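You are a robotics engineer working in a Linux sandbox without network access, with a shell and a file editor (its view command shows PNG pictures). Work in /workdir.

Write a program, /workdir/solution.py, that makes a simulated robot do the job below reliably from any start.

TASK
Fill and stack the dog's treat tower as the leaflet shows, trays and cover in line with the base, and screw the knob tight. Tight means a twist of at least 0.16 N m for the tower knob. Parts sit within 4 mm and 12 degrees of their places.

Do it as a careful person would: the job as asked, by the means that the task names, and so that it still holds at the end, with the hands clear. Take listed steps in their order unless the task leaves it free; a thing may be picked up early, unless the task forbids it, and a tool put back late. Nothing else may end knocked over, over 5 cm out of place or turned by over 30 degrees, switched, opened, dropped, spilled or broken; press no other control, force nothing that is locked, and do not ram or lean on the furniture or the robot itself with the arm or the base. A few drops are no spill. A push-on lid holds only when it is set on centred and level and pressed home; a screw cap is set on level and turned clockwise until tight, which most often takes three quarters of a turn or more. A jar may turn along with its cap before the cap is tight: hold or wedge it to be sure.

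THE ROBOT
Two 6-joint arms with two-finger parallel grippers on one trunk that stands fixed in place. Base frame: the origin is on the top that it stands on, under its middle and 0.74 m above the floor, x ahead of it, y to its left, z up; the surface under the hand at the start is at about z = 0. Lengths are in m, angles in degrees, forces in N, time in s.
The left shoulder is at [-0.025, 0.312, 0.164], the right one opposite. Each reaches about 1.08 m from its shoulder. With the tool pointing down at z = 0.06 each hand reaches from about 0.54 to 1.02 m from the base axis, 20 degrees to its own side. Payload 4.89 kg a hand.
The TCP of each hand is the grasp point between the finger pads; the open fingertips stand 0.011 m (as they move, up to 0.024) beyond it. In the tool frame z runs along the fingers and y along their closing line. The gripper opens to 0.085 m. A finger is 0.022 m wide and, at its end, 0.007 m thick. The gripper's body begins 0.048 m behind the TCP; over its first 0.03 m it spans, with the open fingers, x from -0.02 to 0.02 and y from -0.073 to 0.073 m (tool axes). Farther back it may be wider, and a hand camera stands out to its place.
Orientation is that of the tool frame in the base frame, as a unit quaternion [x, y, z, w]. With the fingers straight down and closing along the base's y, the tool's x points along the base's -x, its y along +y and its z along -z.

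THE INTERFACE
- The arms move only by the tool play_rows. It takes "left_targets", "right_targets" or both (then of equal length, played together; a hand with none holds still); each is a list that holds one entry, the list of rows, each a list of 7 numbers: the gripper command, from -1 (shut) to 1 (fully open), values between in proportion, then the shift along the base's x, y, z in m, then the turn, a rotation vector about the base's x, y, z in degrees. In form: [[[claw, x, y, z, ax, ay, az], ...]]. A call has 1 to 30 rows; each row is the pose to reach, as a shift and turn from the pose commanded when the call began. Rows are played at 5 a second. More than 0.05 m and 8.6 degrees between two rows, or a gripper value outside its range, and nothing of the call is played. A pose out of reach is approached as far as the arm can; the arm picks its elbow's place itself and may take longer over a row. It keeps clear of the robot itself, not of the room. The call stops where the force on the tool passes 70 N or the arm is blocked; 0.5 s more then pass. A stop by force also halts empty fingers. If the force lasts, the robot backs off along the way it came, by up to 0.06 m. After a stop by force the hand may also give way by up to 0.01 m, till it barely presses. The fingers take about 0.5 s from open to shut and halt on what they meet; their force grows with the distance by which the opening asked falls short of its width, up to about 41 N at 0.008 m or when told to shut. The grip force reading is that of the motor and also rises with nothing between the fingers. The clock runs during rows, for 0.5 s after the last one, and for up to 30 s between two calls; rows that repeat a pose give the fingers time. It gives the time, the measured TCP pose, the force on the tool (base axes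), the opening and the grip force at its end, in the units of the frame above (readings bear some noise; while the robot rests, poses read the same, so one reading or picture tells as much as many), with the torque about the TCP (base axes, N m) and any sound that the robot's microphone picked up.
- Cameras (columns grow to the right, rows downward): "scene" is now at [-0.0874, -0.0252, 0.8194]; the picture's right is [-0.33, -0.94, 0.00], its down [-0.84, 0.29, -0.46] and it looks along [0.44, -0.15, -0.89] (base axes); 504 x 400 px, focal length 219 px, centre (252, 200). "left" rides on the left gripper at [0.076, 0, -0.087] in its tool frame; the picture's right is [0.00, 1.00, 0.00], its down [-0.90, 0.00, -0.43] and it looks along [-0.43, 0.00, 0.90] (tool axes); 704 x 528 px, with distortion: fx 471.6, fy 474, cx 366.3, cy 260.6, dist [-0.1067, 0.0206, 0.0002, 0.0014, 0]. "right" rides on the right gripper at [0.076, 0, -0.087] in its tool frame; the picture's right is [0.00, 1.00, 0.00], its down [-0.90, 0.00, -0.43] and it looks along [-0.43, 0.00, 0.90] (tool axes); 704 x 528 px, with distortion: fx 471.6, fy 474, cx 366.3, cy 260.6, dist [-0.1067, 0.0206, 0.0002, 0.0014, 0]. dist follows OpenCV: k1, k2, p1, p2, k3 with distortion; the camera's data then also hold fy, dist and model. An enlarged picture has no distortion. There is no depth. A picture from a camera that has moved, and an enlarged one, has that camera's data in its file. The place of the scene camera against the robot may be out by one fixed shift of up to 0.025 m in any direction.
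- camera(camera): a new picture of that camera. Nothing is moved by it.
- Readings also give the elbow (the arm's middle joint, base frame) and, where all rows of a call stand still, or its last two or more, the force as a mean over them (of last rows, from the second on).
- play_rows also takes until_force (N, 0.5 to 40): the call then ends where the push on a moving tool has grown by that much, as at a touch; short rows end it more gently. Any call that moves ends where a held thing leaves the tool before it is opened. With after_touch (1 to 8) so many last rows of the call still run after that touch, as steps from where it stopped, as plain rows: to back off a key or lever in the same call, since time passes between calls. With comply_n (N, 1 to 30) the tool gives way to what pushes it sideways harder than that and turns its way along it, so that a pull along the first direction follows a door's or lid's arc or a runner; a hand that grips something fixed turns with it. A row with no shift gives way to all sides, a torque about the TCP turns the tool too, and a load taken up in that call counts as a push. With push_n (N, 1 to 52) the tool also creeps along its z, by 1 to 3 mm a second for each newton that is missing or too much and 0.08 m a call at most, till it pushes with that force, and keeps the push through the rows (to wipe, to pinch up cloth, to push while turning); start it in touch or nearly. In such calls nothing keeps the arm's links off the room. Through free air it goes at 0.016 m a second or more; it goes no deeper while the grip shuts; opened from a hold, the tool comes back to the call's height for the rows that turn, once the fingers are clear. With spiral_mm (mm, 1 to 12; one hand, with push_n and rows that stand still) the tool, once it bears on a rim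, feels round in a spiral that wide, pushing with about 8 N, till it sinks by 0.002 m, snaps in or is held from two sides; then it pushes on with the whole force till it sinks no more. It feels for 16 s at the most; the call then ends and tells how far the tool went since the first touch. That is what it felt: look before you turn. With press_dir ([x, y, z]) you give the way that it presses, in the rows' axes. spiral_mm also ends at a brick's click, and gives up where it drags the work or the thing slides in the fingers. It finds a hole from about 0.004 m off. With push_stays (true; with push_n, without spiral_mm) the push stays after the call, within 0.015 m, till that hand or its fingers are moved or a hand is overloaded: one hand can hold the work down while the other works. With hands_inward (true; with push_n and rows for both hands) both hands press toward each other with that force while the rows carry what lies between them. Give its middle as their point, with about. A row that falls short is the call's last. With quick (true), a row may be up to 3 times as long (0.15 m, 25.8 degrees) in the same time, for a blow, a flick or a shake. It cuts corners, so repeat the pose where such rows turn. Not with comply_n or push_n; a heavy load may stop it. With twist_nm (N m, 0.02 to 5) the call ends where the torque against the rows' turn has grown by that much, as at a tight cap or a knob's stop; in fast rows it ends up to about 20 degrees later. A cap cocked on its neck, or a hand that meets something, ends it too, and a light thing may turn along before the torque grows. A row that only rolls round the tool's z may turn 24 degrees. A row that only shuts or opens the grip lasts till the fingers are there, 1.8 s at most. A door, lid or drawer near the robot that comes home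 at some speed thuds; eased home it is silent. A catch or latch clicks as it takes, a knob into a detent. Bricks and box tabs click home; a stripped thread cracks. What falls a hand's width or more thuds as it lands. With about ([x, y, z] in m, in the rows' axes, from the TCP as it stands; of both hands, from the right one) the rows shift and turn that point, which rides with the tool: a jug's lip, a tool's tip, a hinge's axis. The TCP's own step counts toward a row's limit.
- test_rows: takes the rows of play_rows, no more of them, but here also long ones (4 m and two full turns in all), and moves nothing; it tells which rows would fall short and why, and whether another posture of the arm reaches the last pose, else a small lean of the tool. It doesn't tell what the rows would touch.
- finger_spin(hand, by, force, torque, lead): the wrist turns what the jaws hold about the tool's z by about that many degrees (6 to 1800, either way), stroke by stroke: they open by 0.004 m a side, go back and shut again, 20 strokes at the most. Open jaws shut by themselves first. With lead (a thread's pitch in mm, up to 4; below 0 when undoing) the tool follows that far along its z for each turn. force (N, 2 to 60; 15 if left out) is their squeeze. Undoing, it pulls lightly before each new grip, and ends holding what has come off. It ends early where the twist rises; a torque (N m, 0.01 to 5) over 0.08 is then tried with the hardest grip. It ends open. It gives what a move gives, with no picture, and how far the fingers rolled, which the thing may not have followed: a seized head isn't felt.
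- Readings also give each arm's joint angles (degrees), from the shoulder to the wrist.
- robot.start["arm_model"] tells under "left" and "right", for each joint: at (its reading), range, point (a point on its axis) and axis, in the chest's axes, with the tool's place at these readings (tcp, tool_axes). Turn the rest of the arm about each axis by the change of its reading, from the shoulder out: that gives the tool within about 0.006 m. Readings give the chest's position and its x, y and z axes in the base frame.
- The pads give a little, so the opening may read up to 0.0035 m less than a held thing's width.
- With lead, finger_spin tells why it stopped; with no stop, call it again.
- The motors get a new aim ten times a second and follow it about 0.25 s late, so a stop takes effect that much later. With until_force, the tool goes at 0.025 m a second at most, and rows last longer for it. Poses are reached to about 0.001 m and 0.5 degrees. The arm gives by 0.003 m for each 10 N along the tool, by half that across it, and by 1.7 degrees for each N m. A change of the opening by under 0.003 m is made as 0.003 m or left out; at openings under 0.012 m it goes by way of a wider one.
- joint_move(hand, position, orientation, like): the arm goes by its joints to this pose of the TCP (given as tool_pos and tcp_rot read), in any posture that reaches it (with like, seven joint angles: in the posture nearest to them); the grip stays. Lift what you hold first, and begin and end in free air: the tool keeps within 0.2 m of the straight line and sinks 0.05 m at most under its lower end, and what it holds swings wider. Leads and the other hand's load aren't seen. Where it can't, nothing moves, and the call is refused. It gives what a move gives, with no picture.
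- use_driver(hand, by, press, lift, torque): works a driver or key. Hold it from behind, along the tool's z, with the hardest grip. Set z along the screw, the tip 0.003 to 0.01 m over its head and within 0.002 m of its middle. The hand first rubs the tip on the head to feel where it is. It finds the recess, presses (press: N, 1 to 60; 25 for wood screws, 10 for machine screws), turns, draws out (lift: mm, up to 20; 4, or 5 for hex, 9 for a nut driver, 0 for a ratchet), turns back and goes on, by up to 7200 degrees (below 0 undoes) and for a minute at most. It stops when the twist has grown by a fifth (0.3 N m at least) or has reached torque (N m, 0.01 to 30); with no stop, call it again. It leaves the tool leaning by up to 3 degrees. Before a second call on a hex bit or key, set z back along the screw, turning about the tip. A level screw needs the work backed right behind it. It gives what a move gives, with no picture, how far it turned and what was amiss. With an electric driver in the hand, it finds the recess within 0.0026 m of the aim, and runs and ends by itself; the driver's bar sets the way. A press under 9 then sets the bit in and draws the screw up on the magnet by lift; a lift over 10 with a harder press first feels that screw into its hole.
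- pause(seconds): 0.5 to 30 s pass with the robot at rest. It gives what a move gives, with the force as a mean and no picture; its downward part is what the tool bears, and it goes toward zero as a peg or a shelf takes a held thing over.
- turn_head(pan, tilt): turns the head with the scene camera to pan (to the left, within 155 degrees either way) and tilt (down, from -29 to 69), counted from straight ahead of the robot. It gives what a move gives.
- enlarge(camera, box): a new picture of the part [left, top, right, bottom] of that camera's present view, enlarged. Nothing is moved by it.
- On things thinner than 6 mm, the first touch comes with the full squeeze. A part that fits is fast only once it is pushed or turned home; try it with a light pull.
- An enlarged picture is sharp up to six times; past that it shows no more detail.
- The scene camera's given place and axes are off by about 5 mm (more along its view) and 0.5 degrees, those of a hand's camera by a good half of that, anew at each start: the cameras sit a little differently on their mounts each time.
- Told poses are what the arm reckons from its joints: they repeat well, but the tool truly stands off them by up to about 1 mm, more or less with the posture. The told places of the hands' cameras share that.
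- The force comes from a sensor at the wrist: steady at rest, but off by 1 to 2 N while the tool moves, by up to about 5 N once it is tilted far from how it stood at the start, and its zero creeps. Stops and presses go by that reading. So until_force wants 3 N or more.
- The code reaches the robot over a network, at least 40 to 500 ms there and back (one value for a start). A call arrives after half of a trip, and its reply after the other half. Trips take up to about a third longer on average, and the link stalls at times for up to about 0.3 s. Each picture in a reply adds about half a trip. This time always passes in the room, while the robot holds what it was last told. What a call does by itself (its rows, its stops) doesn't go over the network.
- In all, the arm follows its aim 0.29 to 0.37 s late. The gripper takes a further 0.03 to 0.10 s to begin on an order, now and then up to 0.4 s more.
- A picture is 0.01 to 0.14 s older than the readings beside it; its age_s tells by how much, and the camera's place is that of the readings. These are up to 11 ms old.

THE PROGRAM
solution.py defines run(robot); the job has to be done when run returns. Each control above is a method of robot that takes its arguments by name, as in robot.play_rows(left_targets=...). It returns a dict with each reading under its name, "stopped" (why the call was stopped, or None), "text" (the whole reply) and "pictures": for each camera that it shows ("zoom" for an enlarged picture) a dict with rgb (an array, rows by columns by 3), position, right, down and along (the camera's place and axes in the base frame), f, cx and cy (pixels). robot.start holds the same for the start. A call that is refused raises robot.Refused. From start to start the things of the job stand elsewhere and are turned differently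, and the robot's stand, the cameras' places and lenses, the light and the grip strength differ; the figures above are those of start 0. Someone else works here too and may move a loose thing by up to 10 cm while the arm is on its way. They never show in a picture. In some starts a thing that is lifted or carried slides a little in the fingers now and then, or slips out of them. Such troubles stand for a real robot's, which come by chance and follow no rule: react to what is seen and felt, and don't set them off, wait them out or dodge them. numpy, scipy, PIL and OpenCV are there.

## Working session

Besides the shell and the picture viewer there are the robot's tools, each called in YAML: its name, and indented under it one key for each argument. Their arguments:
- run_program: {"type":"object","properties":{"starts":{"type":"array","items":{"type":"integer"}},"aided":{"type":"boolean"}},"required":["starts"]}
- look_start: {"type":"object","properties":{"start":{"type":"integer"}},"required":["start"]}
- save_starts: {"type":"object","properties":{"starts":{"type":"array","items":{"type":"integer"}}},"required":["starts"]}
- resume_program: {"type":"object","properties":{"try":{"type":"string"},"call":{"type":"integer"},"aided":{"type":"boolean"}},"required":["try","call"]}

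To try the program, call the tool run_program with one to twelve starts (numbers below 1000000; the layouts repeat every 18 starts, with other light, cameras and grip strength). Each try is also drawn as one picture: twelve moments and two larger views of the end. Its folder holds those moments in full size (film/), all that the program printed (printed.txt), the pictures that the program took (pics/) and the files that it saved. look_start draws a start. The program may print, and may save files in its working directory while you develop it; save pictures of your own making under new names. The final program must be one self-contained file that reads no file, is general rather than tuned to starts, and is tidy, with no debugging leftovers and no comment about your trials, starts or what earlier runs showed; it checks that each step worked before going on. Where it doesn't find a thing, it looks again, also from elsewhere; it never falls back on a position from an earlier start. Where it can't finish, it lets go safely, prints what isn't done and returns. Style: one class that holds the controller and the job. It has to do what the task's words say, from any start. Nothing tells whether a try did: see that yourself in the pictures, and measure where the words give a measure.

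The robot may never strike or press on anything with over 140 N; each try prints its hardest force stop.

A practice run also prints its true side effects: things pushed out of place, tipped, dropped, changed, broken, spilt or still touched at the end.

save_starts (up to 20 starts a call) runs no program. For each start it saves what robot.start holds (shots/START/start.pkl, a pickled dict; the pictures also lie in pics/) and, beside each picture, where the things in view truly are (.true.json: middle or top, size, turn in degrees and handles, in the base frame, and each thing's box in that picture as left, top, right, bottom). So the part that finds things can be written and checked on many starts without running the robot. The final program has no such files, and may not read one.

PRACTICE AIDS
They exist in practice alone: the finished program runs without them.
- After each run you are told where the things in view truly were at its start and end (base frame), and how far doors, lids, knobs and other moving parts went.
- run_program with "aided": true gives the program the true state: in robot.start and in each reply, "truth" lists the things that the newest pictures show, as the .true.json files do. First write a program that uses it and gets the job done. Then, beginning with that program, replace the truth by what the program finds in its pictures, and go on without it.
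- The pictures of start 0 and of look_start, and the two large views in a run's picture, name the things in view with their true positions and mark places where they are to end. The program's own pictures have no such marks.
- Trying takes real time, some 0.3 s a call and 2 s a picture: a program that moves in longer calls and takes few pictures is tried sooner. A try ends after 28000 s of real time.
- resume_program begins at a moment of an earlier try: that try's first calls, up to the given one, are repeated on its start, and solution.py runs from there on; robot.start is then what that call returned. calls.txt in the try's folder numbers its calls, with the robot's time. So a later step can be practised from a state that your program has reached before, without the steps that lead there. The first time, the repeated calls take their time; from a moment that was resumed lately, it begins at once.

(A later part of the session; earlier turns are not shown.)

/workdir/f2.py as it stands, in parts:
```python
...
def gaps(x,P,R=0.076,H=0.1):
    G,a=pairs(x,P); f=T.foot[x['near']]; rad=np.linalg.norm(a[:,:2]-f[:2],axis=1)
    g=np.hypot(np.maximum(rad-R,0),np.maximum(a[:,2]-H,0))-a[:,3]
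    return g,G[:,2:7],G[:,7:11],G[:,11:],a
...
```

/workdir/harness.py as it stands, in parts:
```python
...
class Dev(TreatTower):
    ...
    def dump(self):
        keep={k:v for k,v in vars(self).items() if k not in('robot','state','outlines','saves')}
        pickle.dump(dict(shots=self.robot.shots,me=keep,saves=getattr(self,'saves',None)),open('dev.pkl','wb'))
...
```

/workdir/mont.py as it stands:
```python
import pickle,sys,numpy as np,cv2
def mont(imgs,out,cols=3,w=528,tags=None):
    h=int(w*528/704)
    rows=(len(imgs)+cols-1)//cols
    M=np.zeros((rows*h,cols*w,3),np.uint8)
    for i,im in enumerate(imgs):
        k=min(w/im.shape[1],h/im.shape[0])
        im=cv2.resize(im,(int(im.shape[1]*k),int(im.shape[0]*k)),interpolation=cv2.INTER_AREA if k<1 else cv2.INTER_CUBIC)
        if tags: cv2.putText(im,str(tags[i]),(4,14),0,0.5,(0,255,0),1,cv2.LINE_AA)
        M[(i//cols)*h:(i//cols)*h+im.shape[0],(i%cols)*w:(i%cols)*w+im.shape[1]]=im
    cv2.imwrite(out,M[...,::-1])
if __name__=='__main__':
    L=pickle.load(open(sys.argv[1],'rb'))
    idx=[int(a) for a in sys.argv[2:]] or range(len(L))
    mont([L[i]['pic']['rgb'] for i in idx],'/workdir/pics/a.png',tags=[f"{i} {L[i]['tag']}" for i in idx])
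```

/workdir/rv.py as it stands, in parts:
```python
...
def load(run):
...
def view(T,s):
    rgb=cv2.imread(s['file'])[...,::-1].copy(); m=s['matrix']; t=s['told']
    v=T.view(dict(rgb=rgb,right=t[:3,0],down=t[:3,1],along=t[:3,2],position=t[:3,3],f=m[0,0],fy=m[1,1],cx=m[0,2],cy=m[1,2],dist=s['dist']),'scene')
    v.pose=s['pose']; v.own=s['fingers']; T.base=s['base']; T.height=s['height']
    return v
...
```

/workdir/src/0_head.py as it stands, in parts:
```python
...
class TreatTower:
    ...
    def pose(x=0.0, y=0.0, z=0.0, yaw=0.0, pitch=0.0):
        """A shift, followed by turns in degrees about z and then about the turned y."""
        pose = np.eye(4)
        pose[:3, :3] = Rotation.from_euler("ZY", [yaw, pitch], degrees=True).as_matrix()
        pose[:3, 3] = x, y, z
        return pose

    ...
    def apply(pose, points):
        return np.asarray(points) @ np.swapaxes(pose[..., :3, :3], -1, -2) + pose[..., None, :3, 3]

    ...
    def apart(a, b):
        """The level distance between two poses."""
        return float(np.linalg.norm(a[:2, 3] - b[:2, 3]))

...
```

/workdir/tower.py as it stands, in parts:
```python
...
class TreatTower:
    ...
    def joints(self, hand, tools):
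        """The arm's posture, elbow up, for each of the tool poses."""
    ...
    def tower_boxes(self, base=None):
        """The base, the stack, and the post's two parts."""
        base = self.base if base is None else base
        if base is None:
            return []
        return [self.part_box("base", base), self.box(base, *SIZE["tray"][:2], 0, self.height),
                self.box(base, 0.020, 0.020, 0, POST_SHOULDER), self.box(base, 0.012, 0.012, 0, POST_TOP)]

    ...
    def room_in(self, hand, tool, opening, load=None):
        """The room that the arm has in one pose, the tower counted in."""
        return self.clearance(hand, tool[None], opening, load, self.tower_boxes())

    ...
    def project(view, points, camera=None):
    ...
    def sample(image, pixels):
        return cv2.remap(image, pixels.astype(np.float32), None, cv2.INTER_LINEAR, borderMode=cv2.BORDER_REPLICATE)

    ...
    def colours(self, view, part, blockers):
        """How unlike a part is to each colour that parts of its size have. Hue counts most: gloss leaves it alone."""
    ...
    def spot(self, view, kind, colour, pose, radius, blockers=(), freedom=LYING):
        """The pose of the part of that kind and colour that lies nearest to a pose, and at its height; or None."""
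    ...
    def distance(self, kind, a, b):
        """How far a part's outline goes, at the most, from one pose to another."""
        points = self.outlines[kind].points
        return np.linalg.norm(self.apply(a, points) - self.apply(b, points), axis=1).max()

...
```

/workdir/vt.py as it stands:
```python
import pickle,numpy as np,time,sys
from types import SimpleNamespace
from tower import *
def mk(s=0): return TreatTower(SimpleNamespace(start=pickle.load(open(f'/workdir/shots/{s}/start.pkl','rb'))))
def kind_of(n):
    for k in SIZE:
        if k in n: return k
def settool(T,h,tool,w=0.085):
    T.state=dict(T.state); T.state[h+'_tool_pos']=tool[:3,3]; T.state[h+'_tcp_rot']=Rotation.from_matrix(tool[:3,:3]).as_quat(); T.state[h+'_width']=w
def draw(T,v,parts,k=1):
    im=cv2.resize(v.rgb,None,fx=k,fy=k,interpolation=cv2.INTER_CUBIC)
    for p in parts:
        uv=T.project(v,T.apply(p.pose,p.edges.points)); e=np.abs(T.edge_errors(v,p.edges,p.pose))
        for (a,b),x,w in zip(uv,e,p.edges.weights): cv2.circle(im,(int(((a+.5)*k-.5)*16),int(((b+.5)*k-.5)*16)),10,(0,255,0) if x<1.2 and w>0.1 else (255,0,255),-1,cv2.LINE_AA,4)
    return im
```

```bash
cd /workdir && cat src/3_see.py
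```

```text
    # ---------------------------------------------------------------- seeing

    @staticmethod
    def outline(kind):
        """Points on a part's edges, with their outward normals and the radius to which the edge is rounded.

        An edge with facing 1 shows only from in front of its wall, and one with -1 only from behind it."""
        def oval(x, y, a, b, step):
            angles = np.linspace(0, 2 * np.pi, max(10, int(np.pi * (a + b) / step)), endpoint=False)
            normals = np.c_[np.cos(angles) / a, np.sin(angles) / b]
            normals /= np.linalg.norm(normals, axis=1)[:, None]
            return np.c_[x + a * np.cos(angles), y + b * np.sin(angles), normals]

        def oblong(x, a, b, step, corner):
            us, vs = (np.linspace(corner - half, half - corner, int(2 * half / step)) for half in (a, b))
            return np.array([(x + u, side * b, 0, side) for u in us for side in (-1, 1)]
                            + [(x + side * a, v, side, 0) for v in vs for side in (-1, 1)])

        def bone(x, y, radius, waist, step):
            centres = np.array([(i * x, j * y) for i in (-1, 1) for j in (-1, 1)])
            lobes = np.concatenate([oval(*centre, radius, radius, step) for centre in centres])
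            rim = np.concatenate([oblong(0, x, waist, step, 0), lobes[np.any(np.abs(lobes[:, :2]) > (x, waist), 1)]])
            return rim[np.linalg.norm(rim[:, None, :2] - centres, axis=2).min(1) > radius - 1e-6]

        top = SIZE[kind][2]
        if kind == "base":
            plate = oblong(0, 0.1145, 0.0546, 0.006, 0.003)
            marks = [(0, 0.045, 0.0054, 0.005)] + [(i * x, y, 0.0023, 0.003) for i in (-1, 1)
                                                   for x, y in ((0.003, 0.0344), (0.008, 0.0393))]
            paws = np.concatenate([oval(x, j * y, a, b, 0.0015) for x, y, a, b in marks for j in (-1, 1)])
            loops = [(plate, top - 0.006, 0.005, -1), (plate, 0.006, 0.005, 1), (paws, top + 0.0007, 0, 0)]
        else:
            holes = [oval(0, 0, 0.0106, 0.0106, 0.003)]
            if kind == "treat":
                rim, holes, top = bone(0.016, 0.005, 0.0068, 0.0073, 0.0015), [], 0.0153
            elif kind == "upright treat":
                rim, holes, top = oblong(0, 0.0225, 0.0078, 0.0015, 0.001), [], 0.021
            elif kind == "washer":
                rim = oval(0, 0, 0.0188, 0.0188, 0.002)
            elif kind == "knob":
                angles = np.radians(np.arange(0, 360, 5))
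                wave = (0.0196 + 0.0012 * np.cos(8 * angles)) * np.exp(1j * angles)
                normals = np.exp(1j * np.angle(np.roll(wave, -1) - np.roll(wave, 1))) * -1j
                rim, holes, top = np.c_[wave.real, wave.imag, normals.real, normals.imag], [], 0.0248
            else:
                rim = bone(0.085, 0.012, 0.017, 0.0225, 0.003)
                if kind == "tray":
                    holes += [oblong(i * POCKET_X, 0.027, 0.0165, 0.003, 0.003) for i in (-1, 1)]
            foot = oval(0, 0, 0.017, 0.017, 0.003) if kind == "knob" else rim[::2]
            chamfer = 0.0012 if kind == "washer" else 0
            loops = [(rim, top, 0, 0), (foot, 0, 0, 1)] + [(hole, top - chamfer, 0, 0) for hole in holes]
        table = np.concatenate([np.c_[loop[:, :2], [z] * len(loop), loop[:, 2:], [(0, rounding, facing)] * len(loop)]
                                for loop, z, rounding, facing in loops])
        return SimpleNamespace(points=table[:, :3], normals=table[:, 3:6], rounding=table[:, 6], facing=table[:, 7])

    def own_boxes(self, hand):
        """Boxes round what a hand's camera may see of the robot: the shoulder and the fingers."""
        tool, half = self.tool(hand), self.width(hand) / 2
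        tip = np.interp(2 * half, *FINGERTIP)
        shoulder = self.pose(*self.foot[hand], self.joints(hand, tool[None]).heading[0])
        boxes = [self.box(shoulder, 0.12, 0.12, 0, 0.225),
                 self.box(shoulder @ self.pose(y=SIDE[hand] * 0.13), 0.12, 0.15, 0.105, 0.225)]
        for side in (-1, 1):
            boxes += [self.box(tool @ self.pose(y=side * (half + 0.004)), 0.024, 0.011, tip - 0.045, tip + 0.001),
                      self.box(tool @ self.pose(y=side * (half + 0.016)), 0.034, 0.036, tip - 0.09, tip - 0.036)]
        return boxes

    def view(self, picture, camera):
        """A picture with its camera's corrected pose and its colour gradients."""
        told = np.eye(4)
        told[:3, :3] = Rotation.from_matrix(np.c_[picture["right"], picture["down"], picture["along"]]).as_matrix()
        told[:3, 3] = picture["position"]
        if camera in SIDE:
            pose = self.tool(camera) @ np.linalg.inv(self.told(camera)) @ told @ self.mount[camera]
        else:
            pose = self.pose(*self.scene_shift) @ told
        tone = cv2.GaussianBlur(np.log(picture["rgb"].astype(np.float32) + 24), (0, 0), 0.8)
        gradient = [cv2.Sobel(tone, cv2.CV_32F, i, 1 - i, scale=0.125) for i in (1, 0)]
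        return SimpleNamespace(
            rgb=picture["rgb"], tone=tone, gradient=gradient,
            noise=np.median(np.linalg.norm(gradient[0][::4, ::4], axis=2)),
            told=told, pose=pose, own=self.own_boxes(camera) if camera in SIDE else [],
            matrix=np.array([[picture["f"], 0, picture["cx"]], [0, picture.get("fy", picture["f"]), picture["cy"]]]),
            dist=picture.get("dist", np.zeros(5)))

    def look(self, camera):
        return self.view(self.robot.camera(camera=camera)["pictures"][camera], camera)

    @staticmethod
    def project(view, points, camera=None):
        camera = view.pose if camera is None else camera
        local = (points - camera[:3, 3]) @ camera[:3, :3]
        x, y = np.moveaxis(np.clip(local[..., :2] / np.maximum(local[..., 2:], 1e-3), -1.5, 1.5), -1, 0)
        k1, k2, p1, p2, k3 = view.dist
        r = x * x + y * y
        gain = 1 + r * (k1 + r * (k2 + r * k3))
        bent = [x * gain + 2 * p1 * x * y + p2 * (r + 2 * x * x), y * gain + p1 * (r + 2 * y * y) + 2 * p2 * x * y]
        return np.stack(bent, -1) @ view.matrix[:, :2] + view.matrix[:, 2]

    @staticmethod
    def sample(image, pixels):
        return cv2.remap(image, pixels.astype(np.float32), None, cv2.INTER_LINEAR, borderMode=cv2.BORDER_REPLICATE)

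    def in_sight(self, view, points, blockers=()):
        """Which points lie in the picture, with neither the robot nor one of the boxes in front of them."""
        pixels = self.project(view, points)
        seen = np.all((pixels > 3) & (pixels < np.array(view.rgb.shape[1::-1]) - 4), -1)
        for middle, half in (*view.own, *blockers):
            eye = (view.pose[:3, 3] - middle[:3, 3]) @ middle[:3, :3]
            rays = (points - view.pose[:3, 3]) @ middle[:3, :3] + 1e-12
            near, far = (-np.sign(rays) * half - eye) / rays, (np.sign(rays) * half - eye) / rays
            seen &= (near.max(-1) < 0) | (near.max(-1) > np.minimum(far.min(-1), 0.995))
        return seen

    def hiders(self, kind, pose, blockers):
        """The boxes that may hide a part: the given ones and, for the base, what stands on it."""
        return [*blockers, *self.tower_boxes(pose)[1:]] if kind == "base" else blockers

    def match_edges(self, view, kind, pose, reach, blockers=()):
        """For each visible point of a part's outline, the picture's edge across it within reach pixels."""
        outline = self.outlines[kind]
        rays = outline.points - self.apply(np.linalg.inv(pose), view.pose[None, :3, 3])
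        tangents = np.cross([0, 0, 1], outline.normals)
        across = np.cross(rays, tangents)
        points = outline.points + across * (outline.rounding / np.linalg.norm(across, axis=1))[:, None]
        shown = outline.facing * np.sum(rays * outline.normals, 1) <= 0
        seen = shown & self.in_sight(view, self.apply(pose, points), self.hiders(kind, pose, blockers))
        if seen.sum() < 12:
            return None
        pixels = self.project(view, self.apply(pose, points[seen]))
        along = self.project(view, self.apply(pose, points[seen] + 0.001 * tangents[seen])) - pixels
        normals = along[:, ::-1] * [1, -1] / np.linalg.norm(along, axis=1)[:, None]
        steps = np.arange(-reach - 0.5, reach + 0.51, 0.5)
        gx, gy = (self.sample(g, pixels[:, None] + steps[:, None] * normals[:, None]) for g in view.gradient)
        nx, ny = normals.T[:, :, None, None]
        strength = np.linalg.norm(gx * nx + gy * ny, axis=2)
        sharp = (strength - 1.5 * np.linalg.norm(gx * ny - gy * nx, axis=2))[:, 1:-1] / view.noise
        before, middle, after = strength[:, :-2], strength[:, 1:-1], strength[:, 2:]
        peaks = (middle > before) & (middle >= after) & (sharp > 1.2)
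        merit = peaks * np.clip(sharp, 0, 25) ** 0.5 * np.exp(-0.5 * (steps[1:-1] / (0.6 * reach)) ** 2)
        best = np.arange(len(pixels)), merit.argmax(1)
        curve = np.minimum(before[best] - 2 * middle[best] + after[best], -1e-9)
        offsets = steps[1:-1][best[1]] + 0.25 * np.clip((before[best] - after[best]) / curve, -1, 1)
        weights = peaks[best] * np.clip(sharp[best] / 6, 0, 1) * np.where(outline.facing[seen] > 0, 0.3, 1)
        return SimpleNamespace(view=view, points=points[seen], normals=normals, weights=weights,
                               targets=pixels + offsets[:, None] * normals,
                               main=outline.facing[seen] <= 0, share=seen.sum() / shown.sum())

    def edge_errors(self, edges, pose, camera=None):
        pixels = self.project(edges.view, self.apply(pose, edges.points), camera)
        return np.sum((pixels - edges.targets) * edges.normals, 1)

    def fit(self, views, kind, guess, reach=0.003, freedom=LYING, blockers=()):
        """Fits a part's outline to the pictures, from a guess that is within about reach metres.

        freedom tells how far, in metres and radians, the part may be off the guess along and about its axes.
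        The result has the pose, the share of the outline in sight and how much of that matches; or it is None."""
        pixel = np.linalg.norm(guess[:3, 3] - views[0].pose[:3, 3]) / views[0].matrix[0, 0]
        freedom, shares = np.array(freedom), np.zeros(7)
        fine = max(1.5, 0.0008 / pixel)

        def misfit(shares):
            pose = guess @ self.nudge(shares[:6] * freedom)
            return np.concatenate([self.edge_errors(edges, pose) for edges in matches]) + shares[6] * SWELL / pixel

        for span in np.geomspace(max(reach / pixel, fine), fine, 5):
            pose = guess @ self.nudge(shares[:6] * freedom)
            matches = [self.match_edges(view, kind, pose, np.ceil(2 * span) / 2, blockers) for view in views]
            matches = list(filter(None, matches))
            if not matches:
                return None
            weights = np.concatenate([edges.weights for edges in matches])
            for scale in (0.6 * span, 0.35 * span):
                errors, *nearby = (misfit(shares + step) for step in np.r_[np.zeros((1, 7)), 0.01 * np.eye(7)])
                slopes = (np.array(nearby) - errors) / 0.01
                weighted = slopes * weights / (1 + (errors / scale) ** 2) / (4 * scale**2)
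                shares -= np.linalg.solve(weighted @ slopes.T + np.eye(7), weighted @ errors + shares)
        main = np.concatenate([edges.main for edges in matches])
        hits = (np.abs(misfit(shares)) < 0.7 * fine) * np.minimum(2 * weights, 1)
        return SimpleNamespace(kind=kind, pose=guess @ self.nudge(shares[:6] * freedom), points=matches[0].points,
                               score=hits[main].sum() / max(main.sum(), 12),
                               share=sum(edges.share for edges in matches) / len(views))

    def edge_field(self, view, plane, cell, blockers):
        """The picture's edges over a level grid of points, as vectors at twice the angle of their normals."""
        blur = 0.4 * cell * view.matrix[0, 0] / np.linalg.norm(view.pose[:3, 3] - plane.mean((0, 1)))
        flat = self.sample(cv2.GaussianBlur(view.tone, (0, 0), blur), self.project(view, plane))
        gx, gy = (cv2.Sobel(flat, cv2.CV_32F, i, 1 - i, scale=0.125) for i in (1, 0))
        field = np.sum((gx + 1j * gy) ** 2, 2)
        field *= self.in_sight(view, plane, blockers) / (np.abs(field) + 0.035**2)
        return cv2.GaussianBlur(np.dstack([field.real, field.imag]).astype(np.float32), (0, 0), 0.6)

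    def search(self, views, kind, centre, radius, freedom=LYING, blockers=(), rise=0.0, pitch=0.0):
        """The parts of a kind that lie within a square about a point of their underside, or up to rise higher."""
        outline, large = self.outlines[kind], SIZE[kind][0] > 0.1
        cell, layer = 0.0025 if large else 0.002 if rise else 0.0012, 0.005
        points = (outline.points + outline.normals * outline.rounding[:, None])[outline.facing <= 0]
        points = self.apply(self.pose(pitch=pitch), points)
        normals = outline.normals[outline.facing <= 0] @ [1, 1j, 0]
        layers = np.round((points[:, 2].max() - points[:, 2]) / layer).astype(int)
        margin = int(np.linalg.norm(points[:, :2], axis=1).max() / cell) + 3
        xs = np.arange(-int(radius / cell) - margin, int(radius / cell) + margin + 1) * cell
        heights = np.arange(int(rise / layer), -layers.max() - 1, -1) * layer
        planes = (np.stack(np.broadcast_arrays(xs, xs[:, None], z + points[:, 2].max()), -1) + centre for z in heights)
        fields = [sum(self.edge_field(view, plane, cell, blockers) for view in views) / len(views) for plane in planes]

        best, guesses = -np.inf, 0
        yaws = np.arange(0, 360 if pitch else SYMMETRY[kind], 3 if large else 7.5)
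        turns = list(product(yaws, range(int(rise / layer) + 1)))
        for index, (yaw, level) in enumerate(turns):
            turn = np.exp(1j * np.radians(yaw))
            cells = np.round(points @ [1, 1j, 0] * turn / cell) + margin * (1 + 1j)
            stencils = np.zeros((layers.max() + 1, 2 * margin + 1, 2 * margin + 1), np.complex64)
            slots = layers, cells.imag.astype(int), cells.real.astype(int)
            np.add.at(stencils, slots, (normals * turn) ** 2 / len(points))
            scores = sum(cv2.matchTemplate(field, np.dstack([stencil.real, stencil.imag]), cv2.TM_CCORR)
                         for field, stencil in zip(fields[level:], stencils))
            best, guesses = np.maximum(best, scores), np.where(scores > best, index, guesses)
        found = []
        for _ in range(6 if large else 14):
            row, column = np.unravel_index(best.argmax(), best.shape)
            if best[row, column] < 0.13:
                break
            cv2.circle(best, (int(column), int(row)), int(0.02 / cell), 0, -1)
            yaw, level = turns[guesses[row, column]]
            guess = self.pose(*np.add(centre, [xs[column + margin], xs[row + margin], heights[level]]), yaw, pitch)
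            part = self.fit(views, kind, guess, 1.6 * cell, freedom, blockers)
            if part is not None and part.score > (0.35 if kind == "base" else GOOD_FIT) and part.share > 0.4:
                found.append(part)
        return found

    def colours(self, view, part, blockers):
        """How unlike a part is to each colour that parts of its size have. Hue counts most: gloss leaves it alone."""
        def traits(rgb):
            red, green, blue = rgb
            tint = np.array([red - green, (red + green - 2 * blue) / np.sqrt(3)])
            strength = np.linalg.norm(tint) + 0.12 * max(rgb)
            return np.r_[tint / (strength + 0.1 * max(rgb)), 0.2 * np.log([strength + 4, max(rgb) + 8])]

        spots = {"base": ((0.02, 0.05), (0.06, 0.05), (0.1, 0.05)), "treat": ((0.015, 0.005), (0.005, 0.002)),
                 "upright treat": ((0.015, 0.003),), "washer": ((0.011, 0.011),), "knob": ((0.007, 0.007),)}
        spots, top = spots.get(part.kind, ((0.093, 0.012), (0.02, 0.014))), SIZE[part.kind][2]
        points = self.apply(part.pose, [(i * x, j * y, top) for x, y in spots for i in (-1, 1) for j in (-1, 1)])
        seen = self.in_sight(view, points, self.hiders(part.kind, part.pose, blockers))
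        choices = {colour: rgb for (kind, colour), rgb in COLOURS.items() if SIZE[kind][0] == SIZE[part.kind][0]}
        if not seen.any():
            return dict.fromkeys(choices, 0.45)
        pixels = self.project(view, points[seen])[:, None] + list(product((-1, 0, 1), repeat=2))
        shown = traits(np.median(self.sample(view.rgb, pixels), (0, 1)))
        trust = 0.6 if part.kind in ("base", "washer") else 1  # Grey and white take on the light's colour.
        return {colour: trust * np.linalg.norm(shown - traits(rgb)) for colour, rgb in choices.items()}
```

```bash
cd /workdir && tail -42 runs/037_start125/log.txt | cut -c1-170; echo; grep -n "" runs/037_start124/log.txt | sed -n '/^[0-9]*:410 /,/^[0-9]*:494 /p' | cut -c1-170 | grep -v "  loose" ; cat rv.py sh1.py
```

```text
254 526s c166   loose cover orange 0.97 1.00 True | err [-2.8 -2.  -0. ] -0.1
254 526s c166   loose tray purple 0.96 1.00 True | err [ 1.1 -2.1 -0.5] 0.5
254 526s c166   loose washer white 0.98 1.00 True | err [-1.3 -1.4  0. ] 0.5
254 526s c166   loose treat green 0.95 1.00 True | err [ 1.1 -0.5 -0. ] 0.9
254 526s c166   loose treat brown 0.91 1.00 True | err [ 2.2 -1.9  0. ] -1.3
254 526s c166   loose treat green 0.91 1.00 True | err [ 0.6 -1.4 -0. ] 0.7
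254 526s c166   loose treat red 0.90 1.00 True | err [ 0.  -1.2 -0. ] 0.6
254 526s c166   loose treat red 0.89 1.00 True | err [ 0.5 -1.9  0. ] -0.9
254 526s c166   loose treat brown 0.89 1.00 True | err [-1.1 -0.1 -0. ] -0.2
254 526s c166   loose knob red 0.89 1.00 True | err [-1.2 -0.9  0. ] 0.7
254 526s c166   loose treat brown 0.58 0.58 False | err [-62.4 -23.3 -28. ] 82.7
261 578s c178 round upright treat 0.60 True 0 True [412.9 289.5  16.8] 13.33 | err [-32.3  98.3  20.5] 31.2
261 578s c179 plan beige upright treat ('left', 0.0, 40.0, 0.011, 0.016, 90.0) [515.  70.   8.]
263 596s c179 seen [-8.3  1.1  0.1] -0.17 | err [-33.7 106.8  20.8] 31.2
265 598s c179 TROUBLE no beige upright treat lies where one was seen 70.40 [421.5 297.7  72.4]
266 598s c179 LOOK 0.010540187
272 609s c180 base [ 0.4 -0.1  0. ] 0.08 | err [ 0.4 -1.5 -0.5] 0.2
272 609s c180 placed tray [-0.2 -0.6  0.1] -0.42 | err [-0.2 -1.1 -0.4] -0.3
274 612s c181 base [-0.3 -0.1  0. ] 0.00 | err [ 0.3 -1.8 -0.5] 0.2
291 619s c202   loose tray yellow 1.00 0.94 True | err [-1.2 -1.5 -0.5] 0.0
291 619s c202   loose tray teal 0.97 1.00 True | err [-1.9 -1.8 -0.5] 0.7
291 619s c202   loose cover orange 0.97 1.00 True | err [-2.9 -2.  -0. ] -0.1
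291 619s c202   loose tray purple 0.96 1.00 True | err [ 1.1 -2.1 -0.5] 0.5
291 619s c202   loose washer white 0.98 1.00 True | err [-1.3 -1.4  0. ] 0.5
291 619s c202   loose treat green 0.96 1.00 True | err [ 1.1 -0.5 -0. ] 0.9
291 619s c202   loose treat green 0.91 1.00 True | err [ 0.6 -1.4  0. ] 0.7
291 619s c202   loose treat brown 0.91 1.00 True | err [ 2.2 -1.9  0. ] -1.1
291 619s c202   loose treat brown 0.90 1.00 True | err [-1.1 -0.2 -0. ] -0.7
291 619s c202   loose treat red 0.89 1.00 True | err [ 0.5 -1.9  0. ] -0.8
291 619s c202   loose treat red 0.89 1.00 True | err [ 0.  -1.2 -0. ] 0.6
291 619s c202   loose knob red 0.87 1.00 True | err [-1.2 -0.9  0. ] 0.7
291 619s c202   loose cover orange 0.60 1.00 False | err [ 10.7 220.    0. ] 71.5
298 668s c215 round upright treat 0.62 True 0 True [411.7 309.2  18.2] 6.82 | err [-34.9 118.5  22.1] 31.5
298 668s c215 plan beige upright treat ('right', 0.0, 32.0, 0.01, 0.016, 90.0) [515.  70.   8.]
302 697s c216 TROUBLE the beige upright treat is not where it was seen 70.00 [420.3 309.5  73.1]
303 697s c216 LOOK 0.014166125
305 702s c216 TROUBLE the grey base is nowhere in sight 84.00 [420.5 309.8  90. ]
306 702s c216 LOOK 0.014291677
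308 706s c217 TROUBLE the grey base is nowhere in sight 84.00 [420.6 309.7  89.9]
309 706s c217 LOOK 0.014406622
311 710s c217 TROUBLE the grey base is nowhere in sight 84.00 [420.5 309.5  90.7]
312 710s c217 LOOK 0.0140835615

221:410 872s c194 SPOILT [-3.9  4.3] -37.76 -> [  1.3   0.2 -15. ] 0.44 tilt 0
222:413 876s c194 TROUBLE the red treat is not in its place 42.40 [221.1 -36.8 223.1]
223:414 876s c194 LOOK 0.013975769
224:419 883s c195 base [-0.1 -0.2 -0. ] 0.02 | err [-0.2  0.8 -0.5] -0.4
225:419 883s c195 placed tray [0.4 0.3 0. ] 0.28 | err [ 0.3  1.6 -0.5] -0.2
226:421 885s c196 base [ 0.6 -0.1  0. ] -0.06 | err [-0.   0.2 -0.5] -0.5
237:452 971s c243 plan red treat ('right', -0.014, 0.0, 0.007, 0.016, 0.0) [228.3 -18.4  51. ]
238:454 977s c244 seen [ 0.3 -0.1  0. ] -0.90 | err [-0.1  1.   0. ] 0.1
239:456 979s c244 TROUBLE no red treat lies where one was seen 48.40 [ 352.2 -307.5   51.8]
240:457 979s c244 LOOK 0.006464462
241:463 990s c245 base [ 0.  -0.2 -0. ] 0.01 | err [ 0.   0.5 -0.5] -0.5
242:463 990s c245 placed tray [0.3 0.4 0.1] 0.30 | err [ 0.4  1.3 -0.4] -0.2
243:465 992s c245 base [0.2 0.  0. ] -0.08 | err [ 0.1  0.3 -0.5] -0.5
255:490 1066s c292 plan red treat ('right', 0.014, 0.0, 0.007, 0.015, 0.0) [228.4 -18.4  51. ]
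256:492 1070s c292 seen [0.3 0.1 0. ] 0.03 | err [-0.4  0.4  0. ] 0.6
257:494 1072s c292 TROUBLE no red treat lies where one was seen 48.40 [ 351.4 -308.3   51.5]
from vt import *
import glob,json
from mont import mont
def load(run):
    d=sorted(glob.glob(f'/workdir/runs/{run}*'))[0]; D=pickle.load(open(d+'/dev.pkl','rb'))
    T=mk(0); vars(T).update(D['me'])
    F=[f for f in sorted(glob.glob(d+'/pics/*.png'),key=lambda f:int(f.split('/')[-1].split('_')[0])) if 'zoom' not in f and '/000_' not in f]
    J=[(f,np.array(json.load(open(f[:-3]+'json'))['position'])) for f in F]
    i=0
    for s in D['shots']:
        while np.linalg.norm(J[i][1]-s['told'][:3,3])>2e-4 or s['camera'] not in J[i][0]: i+=1
        s['file']=J[i][0]; i=min(i+1,len(J)-1)
    return T,D['shots']
def view(T,s):
    rgb=cv2.imread(s['file'])[...,::-1].copy(); m=s['matrix']; t=s['told']
    v=T.view(dict(rgb=rgb,right=t[:3,0],down=t[:3,1],along=t[:3,2],position=t[:3,3],f=m[0,0],fy=m[1,1],cx=m[0,2],cy=m[1,2],dist=s['dist']),'scene')
    v.pose=s['pose']; v.own=s['fingers']; T.base=s['base']; T.height=s['height']
    return v
def crop(T,v,p,k=4,w=130,h=100):
    u,c=T.project(v,T.apply(p.pose,[(0,0,SIZE[p.kind][2]/2)]))[0].astype(int); im=draw(T,v,[p],k)
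    return im[max(0,k*(c-h)):k*(c+h),max(0,k*(u-w)):k*(u+w)]
import sys
from rv import *
run=sys.argv[1]; T,S=load(run); ims=[];lab=[]
for n in map(int,sys.argv[2:]):
    s=[s for s in S if s['n']==n][0]; v=view(T,s)
    ps=[SimpleNamespace(kind='base',pose=s['base'])] if s['base'] is not None else []
    im=v.rgb.copy()
    if s['held']:
        h=s['held']; ps.append(SimpleNamespace(kind=h['kind'],pose=s['tool']@h['pose']))
        if s['truth']:
            c=ps[-1].pose[:3,3]; ts=[t for t in s['truth'] if h['kind'] in t['name']]
            if ts: t=min(ts,key=lambda t:np.linalg.norm(c-t['centre'])); print(n,t['name'],t['centre'],t['yaw'],'tilt',t['tilt'],t['foot_top_z'])
    for p in ps:
        P=T.apply(p.pose,T.outlines[p.kind].points[T.outlines[p.kind].facing<=0]); 
        for u in T.project(v,P)[T.in_sight(v,P)]: cv2.circle(im,tuple(int(round(x)) for x in u),1,(0,255,0),-1)
    ims.append(im); lab.append(str(n))
cols=2 if len(ims)<=4 else 3
mont(ims,'/workdir/pics/a.png',cols,1400//cols,lab)
```

```bash
cd /workdir && grep -E "no red treat|seen \[|plan red" runs/037_start128/log.txt | tail -22 | cut -c1-150; cat > n1.py <<'E'
import sys
from rv import *
run=sys.argv[1]; T,S=load(run); ims=[];lab=[]
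kind,colour=sys.argv[2].split('_')[::-1]
for n in map(int,sys.argv[3:]):
    s=[s for s in S if s['n']<=n][-1]; v=view(T,s)
    c=s['tool'][:3,3]
    t=min([t for t in s['truth'] if kind in t['name']],key=lambda t:np.linalg.norm(c-t['centre']))
    P=T.pose(*t['centre'][:2],t['centre'][2]-SIZE[kind][2]/2,t['yaw'])
    f=T.fit([v],kind,P,0.003,LYING,T.tower_boxes()[2:])
    print(s['n'],t['name'],t['centre'],t['tilt'],'fit',f and (round(f.score,2),round(f.share,2)),f and {k:round(x,2) for k,x in T.colours(v,f,()).items()},'noise',v.noise)
    pts=T.apply(P,[(i*.015,j*.005,.016) for i in(-1,1) for j in(-1,1)]); print('   rgb',np.median(T.sample(v.rgb,T.project(v,pts)[:,None]),(0,1)))
    im=v.rgb.copy()
    if f:
        for u in T.project(v,T.apply(f.pose,f.points))[::3]: cv2.circle(im,tuple(int(round(x)) for x in u),1,(0,255,0),-1)
    ims.append(im); lab.append(str(s['n']))
cols=2 if len(ims)<=4 else 3
mont(ims,'/workdir/pics/a.png',cols,1400//cols,lab)
E
python3 n1.py 037_start124 red_treat 454 456 492 494
```

```text
418 880s c226 plan red treat ('right', -0.014, -8.0, 0.019, 0.016, 0.0) [ 321.3 -117.7   51. ]
420 888s c226 seen [-1.4  2.   0. ] 0.08 | err [1.2 0.8 0. ] 0.2
422 890s c226 seen [ 0.1 -0.  -0. ] 0.24 | err [1.2 0.7 0. ] 0.4
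424 893s c226 seen [-0.   0.2 -0. ] -0.06 | err [ 1.4  0.8 -0. ] 0.4
441 921s c228 plan red treat ('right', -0.014, 0.0, 0.017, 0.016, 0.0) [325.7  -2.   51. ]
443 925s c229 seen [ 0.7  0.5 -0. ] 0.39 | err [ 1.5  0.9 -0. ] -0.2
445 928s c229 seen [0.1 0.1 0. ] -0.40 | err [ 1.6  1.  -0. ] -0.6
447 930s c229 seen [ 0.1 -0.1  0. ] 0.06 | err [1.8 1.  0. ] -0.5
495 1036s c278 plan red treat ('right', -0.014, 0.0, 0.008, 0.016, 0.0) [325.4  -2.1  51. ]
497 1040s c278 TROUBLE no red treat lies where one was seen 48.40 [ 477.7 -154.5  141.6]
638 1398s c383 plan red treat ('left', -0.014, 0.0, 0.008, 0.016, 0.0) [323.   -3.5  51. ]
640 1402s c383 seen [-0.3  0.2 -0. ] 0.11 | err [-1.6 -0.7 -0. ] 0.1
642 1404s c383 TROUBLE no red treat lies where one was seen 48.40 [ 475.5 -155.8   51.7]
677 1485s c428 plan red treat ('left', 0.014, 0.0, 0.008, 0.015, 0.0) [323.   -3.2  51. ]
680 1495s c428 seen [ 0.3 -0.4 -0. ] -1.03 | err [-1.4 -0.7 -0. ] -1.1
682 1497s c428 seen [-0.1  0.1 -0. ] 0.09 | err [-1.6 -0.8 -0. ] -1.0
684 1500s c428 TROUBLE no red treat lies where one was seen 48.40 [ 475.8 -155.    30.1]
726 1593s c477 plan red treat ('right', -0.014, 8.0, 0.007, 0.016, 0.0) [322.8  -4.1  51. ]
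731 1610s c477 TROUBLE no red treat lies where one was seen 48.40 [ 466.7 -180.2  140.5]
873 1978s c585 plan red treat ('left', -0.014, -16.0, 0.008, 0.016, 0.0) [322.7  -3.3  51. ]
875 1982s c585 seen [0.3 0.4 0. ] 0.10 | err [-1.5 -1.1  0. ] 0.0
877 1985s c585 TROUBLE no red treat lies where one was seen 48.40 [ 477.4 -152.6   51.2]
454 brown bone treat [0.363, -0.3, 0.008] 0 fit (np.float64(0.83), np.float64(1.0)) {'beige': np.float64(0.23), 'red': np.float64(0.21), 'green': np.float64(0.6), 'brown': np.float64(0.07)} noise 0.008103418
   rgb [103.  64.  38.]
456 brown bone treat [0.363, -0.3, 0.008] 0 fit (np.float64(0.86), np.float64(1.0)) {'beige': np.float64(0.32), 'red': np.float64(0.3), 'green': np.float64(0.61), 'brown': np.float64(0.06)} noise 0.0066434527
   rgb [65.5 36.5 18. ]
492 brown bone treat [0.363, -0.3, 0.008] 0 fit (np.float64(0.81), np.float64(1.0)) {'beige': np.float64(0.24), 'red': np.float64(0.23), 'green': np.float64(0.59), 'brown': np.float64(0.06)} noise 0.008085806
   rgb [100.5  64.   39.5]
494 brown bone treat [0.363, -0.3, 0.008] 0 fit (np.float64(0.92), np.float64(1.0)) {'beige': np.float64(0.31), 'red': np.float64(0.27), 'green': np.float64(0.63), 'brown': np.float64(0.04)} noise 0.0065119183
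   rgb [66.5 38.  21. ]
```

View /workdir/pics/a.png

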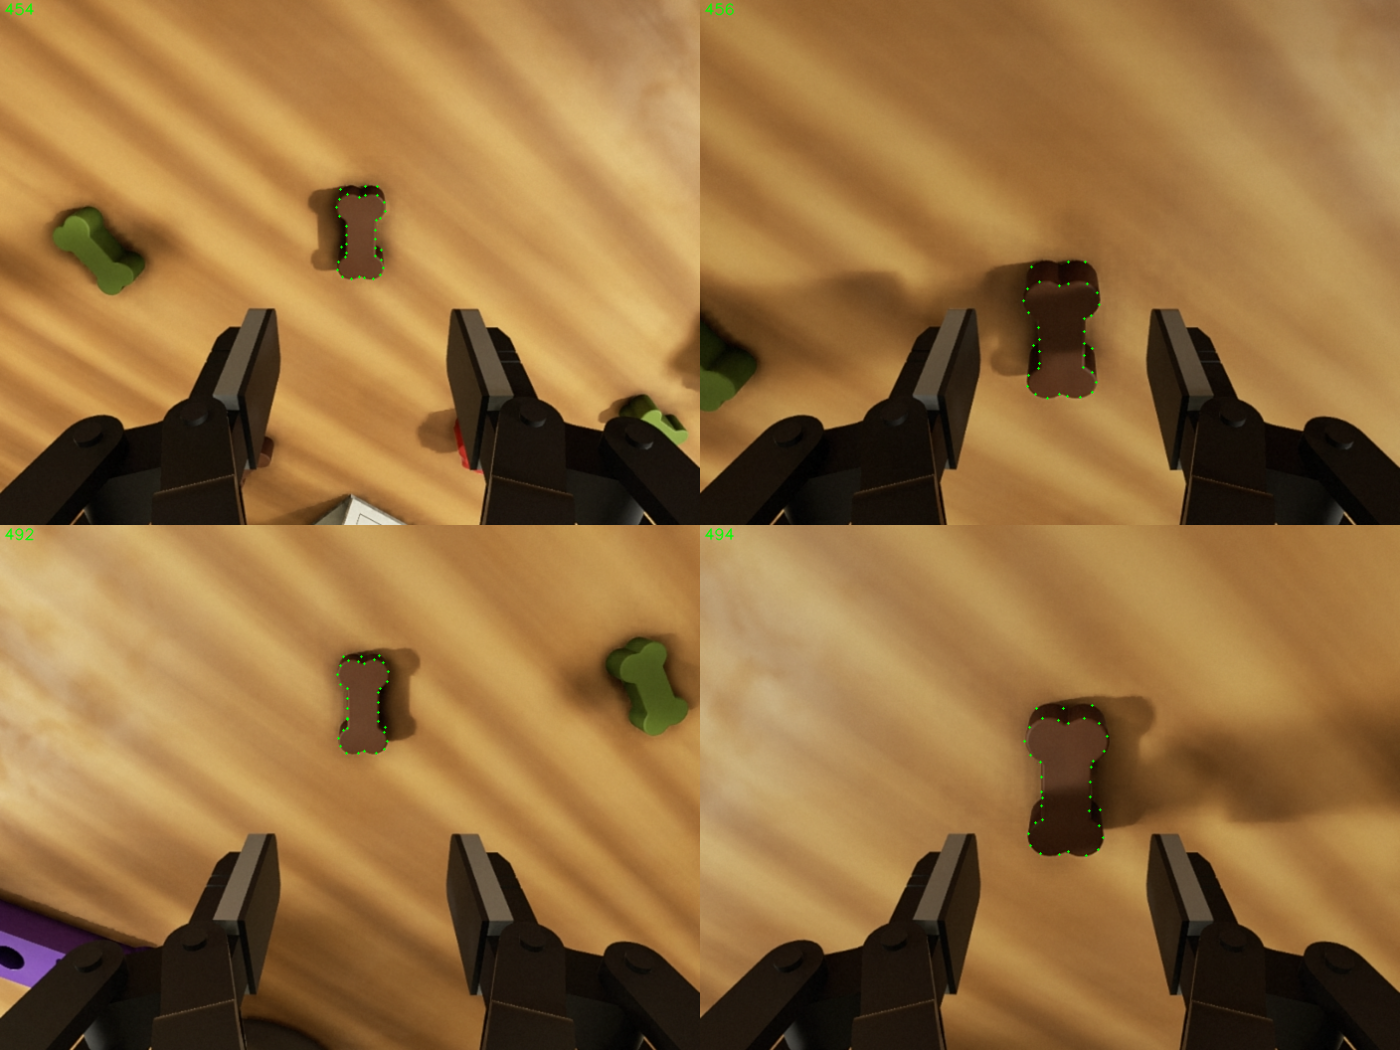

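```bash
cd /workdir && cat pc1.py; cat > n2.py <<'E'
from rv import *
T,S=load('037_start125')
for s in S[-6:]:
    if s['camera'] in SIDE:
        T.base=s['base'];T.height=s['height']
        h=s['camera']; arm=T.joints(h,s['tool'][None]); 
        up=np.array([0,0,1.]); 
        print(s['n'],h,s['tool'][:3,3],'roll',arm.roll,'valid',arm.valid,'spread',np.linalg.norm(np.cross(s['tool'][:3,2],arm.aside[0])),'room',T.room_in(h,s['tool'],.085),T.gaps.round(3) if hasattr(T,'gaps') else '')
print(T.base[:3,3],T.yaw(T.base),T.hand,T.rest)
E
python3 n2.py; tail -5 runs/037_start125/calls.txt
```

```text
from rv import *
import re,sys
rows=[]
for d in sorted(sum((glob.glob(f'/workdir/runs/{r}*/dev.pkl') for r in sys.argv[1:]),[])):
    run=d.split('/')[-2]; T,S=load(run); N={s['n']:s for s in S}
    for l in open(d.replace('dev.pkl','log.txt')):
        if ' placed treat' not in l: continue
        s=N[int(l.split()[0])]; v=view(T,s); B=s['base']
        ts=[t for t in s['truth'] if 'treat' in t['name'] and T.apart(T.pose(*t['centre']),B)<.1 and t['centre'][2]>s['height']-.02]
        for t in ts:
            q=T.apply(np.linalg.inv(B),[t['centre']])[0]
            if abs(abs(q[0])-.058)>.012 or abs(q[1])>.012: continue
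            place=B@T.pose(np.sign(q[0])*.058,0,s['height']-POCKET_DEPTH)
            if not T.in_sight(v,place[None,:3,3])[0] or T.apart(place,s['tool'])>.05: continue
            bl=T.tower_boxes()[2:]
            P=T.spot(v,'treat',t['name'].split()[0],place,.01,bl)
            if P is None: continue
            f=T.fit([v],'treat',P,.002,LYING,bl)
            g=[T.fit([v],'treat',place@T.pose(x=x*np.sign(-p),z=.0098,pitch=p),.003,(.003,.003,.002,.02,.05,.1),bl) for p in(-26,26) for x in (0,.004)]
            rows.append((run,s['n'],t['tilt'],round(f.score,2),round(max(x.score for x in g if x),2)))
for r in sorted(rows,key=lambda r:r[3]-r[4])[:14]: print(r)
print([r for r in rows if 10<r[2]<170]); print(len(rows),np.percentile([r[3] for r in rows],[0,1,5,50]))
298 left [0.41307238 0.28982065 0.21254692] roll [121.09942129] valid [ True] spread 0.9999985425837457 room 0.09609915607755769 [0.392 0.185 0.096   inf 0.26  0.26  0.329 1.001 0.17  0.169 0.163 0.138
 0.206 0.201 0.212 0.214 0.217]
302 right [0.4203204  0.30945601 0.07310763] roll [41.34867615] valid [False] spread 0.8965784325026991 room -1.0 [0.392 0.185 0.096   inf 0.26  0.26  0.329 1.001 0.17  0.169 0.163 0.138
 0.206 0.201 0.212 0.214 0.217]
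303 right [0.4203204  0.30945601 0.07310763] roll [41.34867615] valid [False] spread 0.8965784325026991 room -1.0 [0.392 0.185 0.096   inf 0.26  0.26  0.329 1.001 0.17  0.169 0.163 0.138
 0.206 0.201 0.212 0.214 0.217]
306 right [0.42052039 0.309756   0.09000763] roll [41.35256664] valid [False] spread 0.8965633644473446 room -1.0 [0.392 0.185 0.096   inf 0.26  0.26  0.329 1.001 0.17  0.169 0.163 0.138
 0.206 0.201 0.212 0.214 0.217]
309 right [0.42062041 0.30965603 0.08990762] roll [41.34364136] valid [False] spread 0.8965979328743218 room -1.0 [0.392 0.185 0.096   inf 0.26  0.26  0.329 1.001 0.17  0.169 0.163 0.138
 0.206 0.201 0.212 0.214 0.217]
312 right [0.42052041 0.30945605 0.09070761] roll [41.33951997] valid [False] spread 0.896613895880099 room -1.0 [0.392 0.185 0.096   inf 0.26  0.26  0.329 1.001 0.17  0.169 0.163 0.138
 0.206 0.201 0.212 0.214 0.217]
[0.28232975 0.0692048  0.        ] 55.17085994031806 right {'left': array([[-0.10452846,  0.9945219 ,  0.        , -0.06302244],
       [ 0.9945219 ,  0.10452846,  0.        ,  0.23761173],
       [ 0.        ,  0.        , -1.        ,  0.7       ],
       [ 0.        ,  0.        ,  0.        ,  1.        ]]), 'right': array([[-0.10452846, -0.9945219 ,  0.        , -0.06302244],
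       [-0.9945219 ,  0.10452846,  0.        , -0.23761173],
       [ 0.        ,  0.        , -1.        ,  0.7       ],
       [ 0.        ,  0.        ,  0.        ,  1.        ]])}
309 706.3 s camera
310 708.0 s play_rows
311 709.5 s play_rows
312 710.2 s camera
313 711.9 s play_rows
```

```bash
cd /workdir && cat > pc2.py <<'E'
from rv import *
import re,sys
from multiprocessing import Pool
def one(d):
    rows=[]
    run=d.split('/')[-2]; T,S=load(run)
    for i,s in enumerate(S):
        if s['camera'] not in SIDE or s['base'] is None or not s['truth'] or s['held'] is not None or s['tool'][2,3]<.2: continue
        if i==0 or not S[i-1]['held'] or S[i-1]['held']['kind']!='treat': continue
        B=s['base']; v=view(T,s)
        for sg in (-1,1):
            place=B@T.pose(sg*.058,0,s['height']-POCKET_DEPTH)
            if T.apart(place,s['tool'])>.05: continue
            ts=[t for t in s['truth'] if 'treat' in t['name'] and T.apart(T.pose(*t['centre']),place)<.025 and t['centre'][2]>s['height']-.02]
            if not ts: continue
            t=ts[0]; q=T.apply(np.linalg.inv(place),[t['centre']])[0]*1e3
            bl=T.tower_boxes()[2:]
            P=T.spot(v,'treat',t['name'].split()[0],place,.01,bl)
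            if P is None: rows.append((run,s['n'],t['tilt'],q.round(1),0,None,0)); continue
            f=T.fit([v],'treat',P,.002,LYING,bl); e=np.linalg.inv(place)@P
            rows.append((run,s['n'],t['tilt'],q.round(1),round(f.score,2),(e[:2,3]*1e3).round(1),round(T.yaw(e),1),round(T.distance('treat',P,place)*1e3,1)))
    return rows
ds=sorted(sum((glob.glob(f'/workdir/runs/{r}*/dev.pkl') for r in sys.argv[1:]),[]))
rows=sum(Pool(4).map(one,ds),[])
pickle.dump(rows,open('pc2.pkl','wb'))
odd=[r for r in rows if r[3][2]>10.5]; flat=[r for r in rows if r[3][2]<=10.5]
for r in odd: print('ODD',r)
print(len(flat),np.percentile([r[4] for r in flat],[0,1,5,25,50]))
for r in sorted(flat,key=lambda r:r[4])[:8]: print('low',r)
for r in sorted([r for r in flat if r[5] is not None],key=lambda r:-np.hypot(*r[5]))[:12]: print('far',r)
E
nproc; time python3 pc2.py 036 037 035 028 2>&1 | sed 's/np.float64//g; s/array//g' | cut -c1-150
```

```text
2
ODD ('037_start120', 119, 0, ([-8.9, -5.4, 27. ]), 0, None, 0)
ODD ('037_start120', 236, 26, ([-4.5, -0.4, 17. ]), 0, None, 0)
ODD ('037_start120', 520, 30, ([-8.5, -0.3, 18. ]), 0, None, 0)
ODD ('037_start120', 641, 27, ([-5.2,  0.5, 18. ]), 0, None, 0)
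ODD ('037_start121', 222, 28, ([-8.7, -0. , 18. ]), 0, None, 0)
ODD ('037_start122', 160, 0, ([ 7.2,  1.4, 27. ]), 0, None, 0)
ODD ('037_start122', 276, 28, ([ 9.2,  0.5, 18. ]), 0, None, 0)
ODD ('037_start122', 628, 27, ([ 6.2,  0.7, 18. ]), (0.68), ([6.1, 0.9]), -0.5, (6.3))
ODD ('037_start122', 650, 27, ([ 8.2,  0.1, 18. ]), (0.67), ([6.1, 0.7]), -0.5, (6.3))
ODD ('037_start123', 199, 47, ([-3.1,  0.3, 14. ]), 0, None, 0)
ODD ('037_start124', 196, 0, ([ 7.4, -2. , 27. ]), 0, None, 0)
ODD ('037_start124', 334, 25, ([ 3.7, -0.2, 17. ]), (0.65), ([2.6, 0.2]), -0.5, (2.7))
ODD ('037_start124', 413, 41, ([ 4.9, -3.4, 18. ]), 0, None, 0)
ODD ('037_start125', 141, 40, ([-1.9, -5.8, 20. ]), 0, None, 0)
ODD ('037_start127', 120, 27, ([-5.9,  0.3, 18. ]), (0.6), ([-5.8,  0.7]), -0.2, (5.9))
ODD ('037_start127', 151, 0, ([ 2.7, -1.9, 27. ]), 0, None, 0)
ODD ('037_start128', 146, 28, ([-8.4,  0.7, 18. ]), (0.64), ([-7.6, -0.4]), 1.3, (7.9))
ODD ('037_start128', 461, 40, ([-0.2,  5.3, 20. ]), 0, None, 0)
291 [0.8   0.879 0.92  0.94  0.96 ]
low ('028_start60', 142, 0, ([-0.7,  0.1,  8. ]), (0.8), ([0.7, 0.5]), 2.1, (1.7))
low ('028_start60', 161, 0, ([-0.2, -0.5,  8. ]), (0.8), ([ 0.7, -0.9]), 1.0, (1.5))
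low ('028_start24', 133, 0, ([ 0.8, -0.8,  8. ]), (0.87), ([0. , 0.2]), -3.4, (1.6))
low ('035_start1020', 265, 0, ([-0.9, -1.1,  8. ]), (0.88), ([-1.1, -1.3]), 0.1, (1.8))
low ('037_start121', 339, 0, ([ 1. , -4.4,  8. ]), (0.88), ([ 1.7, -4.4]), 0.2, (4.8))
low ('028_start24', 114, 0, ([ 1.4, -1.2,  8. ]), (0.89), ([1.4, 0.1]), -1.8, (1.9))
low ('036_start118', 117, 0, ([ 1. , -1.2,  8. ]), (0.89), ([-0.6, -0.8]), -2.7, (2.1))
low ('037_start121', 139, 0, ([2.7, 1.6, 8. ]), (0.89), ([3.5, 1.5]), 8.0, (6.5))
far ('035_start1027', 283, 0, ([-4. , -0.5,  8. ]), (0.9), ([-4.6, -1.1]), -3.4, (5.8))
far ('037_start121', 339, 0, ([ 1. , -4.4,  8. ]), (0.88), ([ 1.7, -4.4]), 0.2, (4.8))
far ('037_start121', 119, 0, ([-2.4,  4.1,  8. ]), (0.94), ([-1.2,  4.4]), 0.2, (4.7))
far ('037_start123', 114, 0, ([-1.4,  1.9,  8. ]), (0.94), ([-3.8,  2.3]), 3.7, (5.7))
far ('037_start121', 139, 0, ([2.7, 1.6, 8. ]), (0.89), ([3.5, 1.5]), 8.0, (6.5))
far ('036_start114', 295, 0, ([0.6, 3.2, 8. ]), (0.96), ([0.4, 3.5]), 0.4, (3.7))
far ('028_start24', 256, 0, ([0.7, 2.3, 8. ]), (0.94), ([0.1, 3.3]), 0.2, (3.4))
far ('036_start116', 120, 0, ([ 1.7, -1.2,  8. ]), (0.96), ([ 2.8, -0.9]), -0.2, (3.0))
far ('037_start124', 175, 0, ([-2.1, -0.9,  8. ]), (0.91), ([-2.7, -1.1]), -0.9, (3.2))
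far ('037_start128', 125, 0, ([-1.3, -1.1,  8. ]), (0.94), ([-0. , -2.9]), 5.2, (5.0))
far ('036_start103', 137, 0, ([2.6, 0.4, 8. ]), (0.96), ([ 2.8, -0.4]), -1.7, (3.3))
far ('036_start102', 361, 0, ([3.4, 0.3, 8. ]), (0.96), ([ 2.8, -0.1]), 0.8, (3.0))
real	0m11.732s
user	0m22.047s
sys	0m0.717s
```

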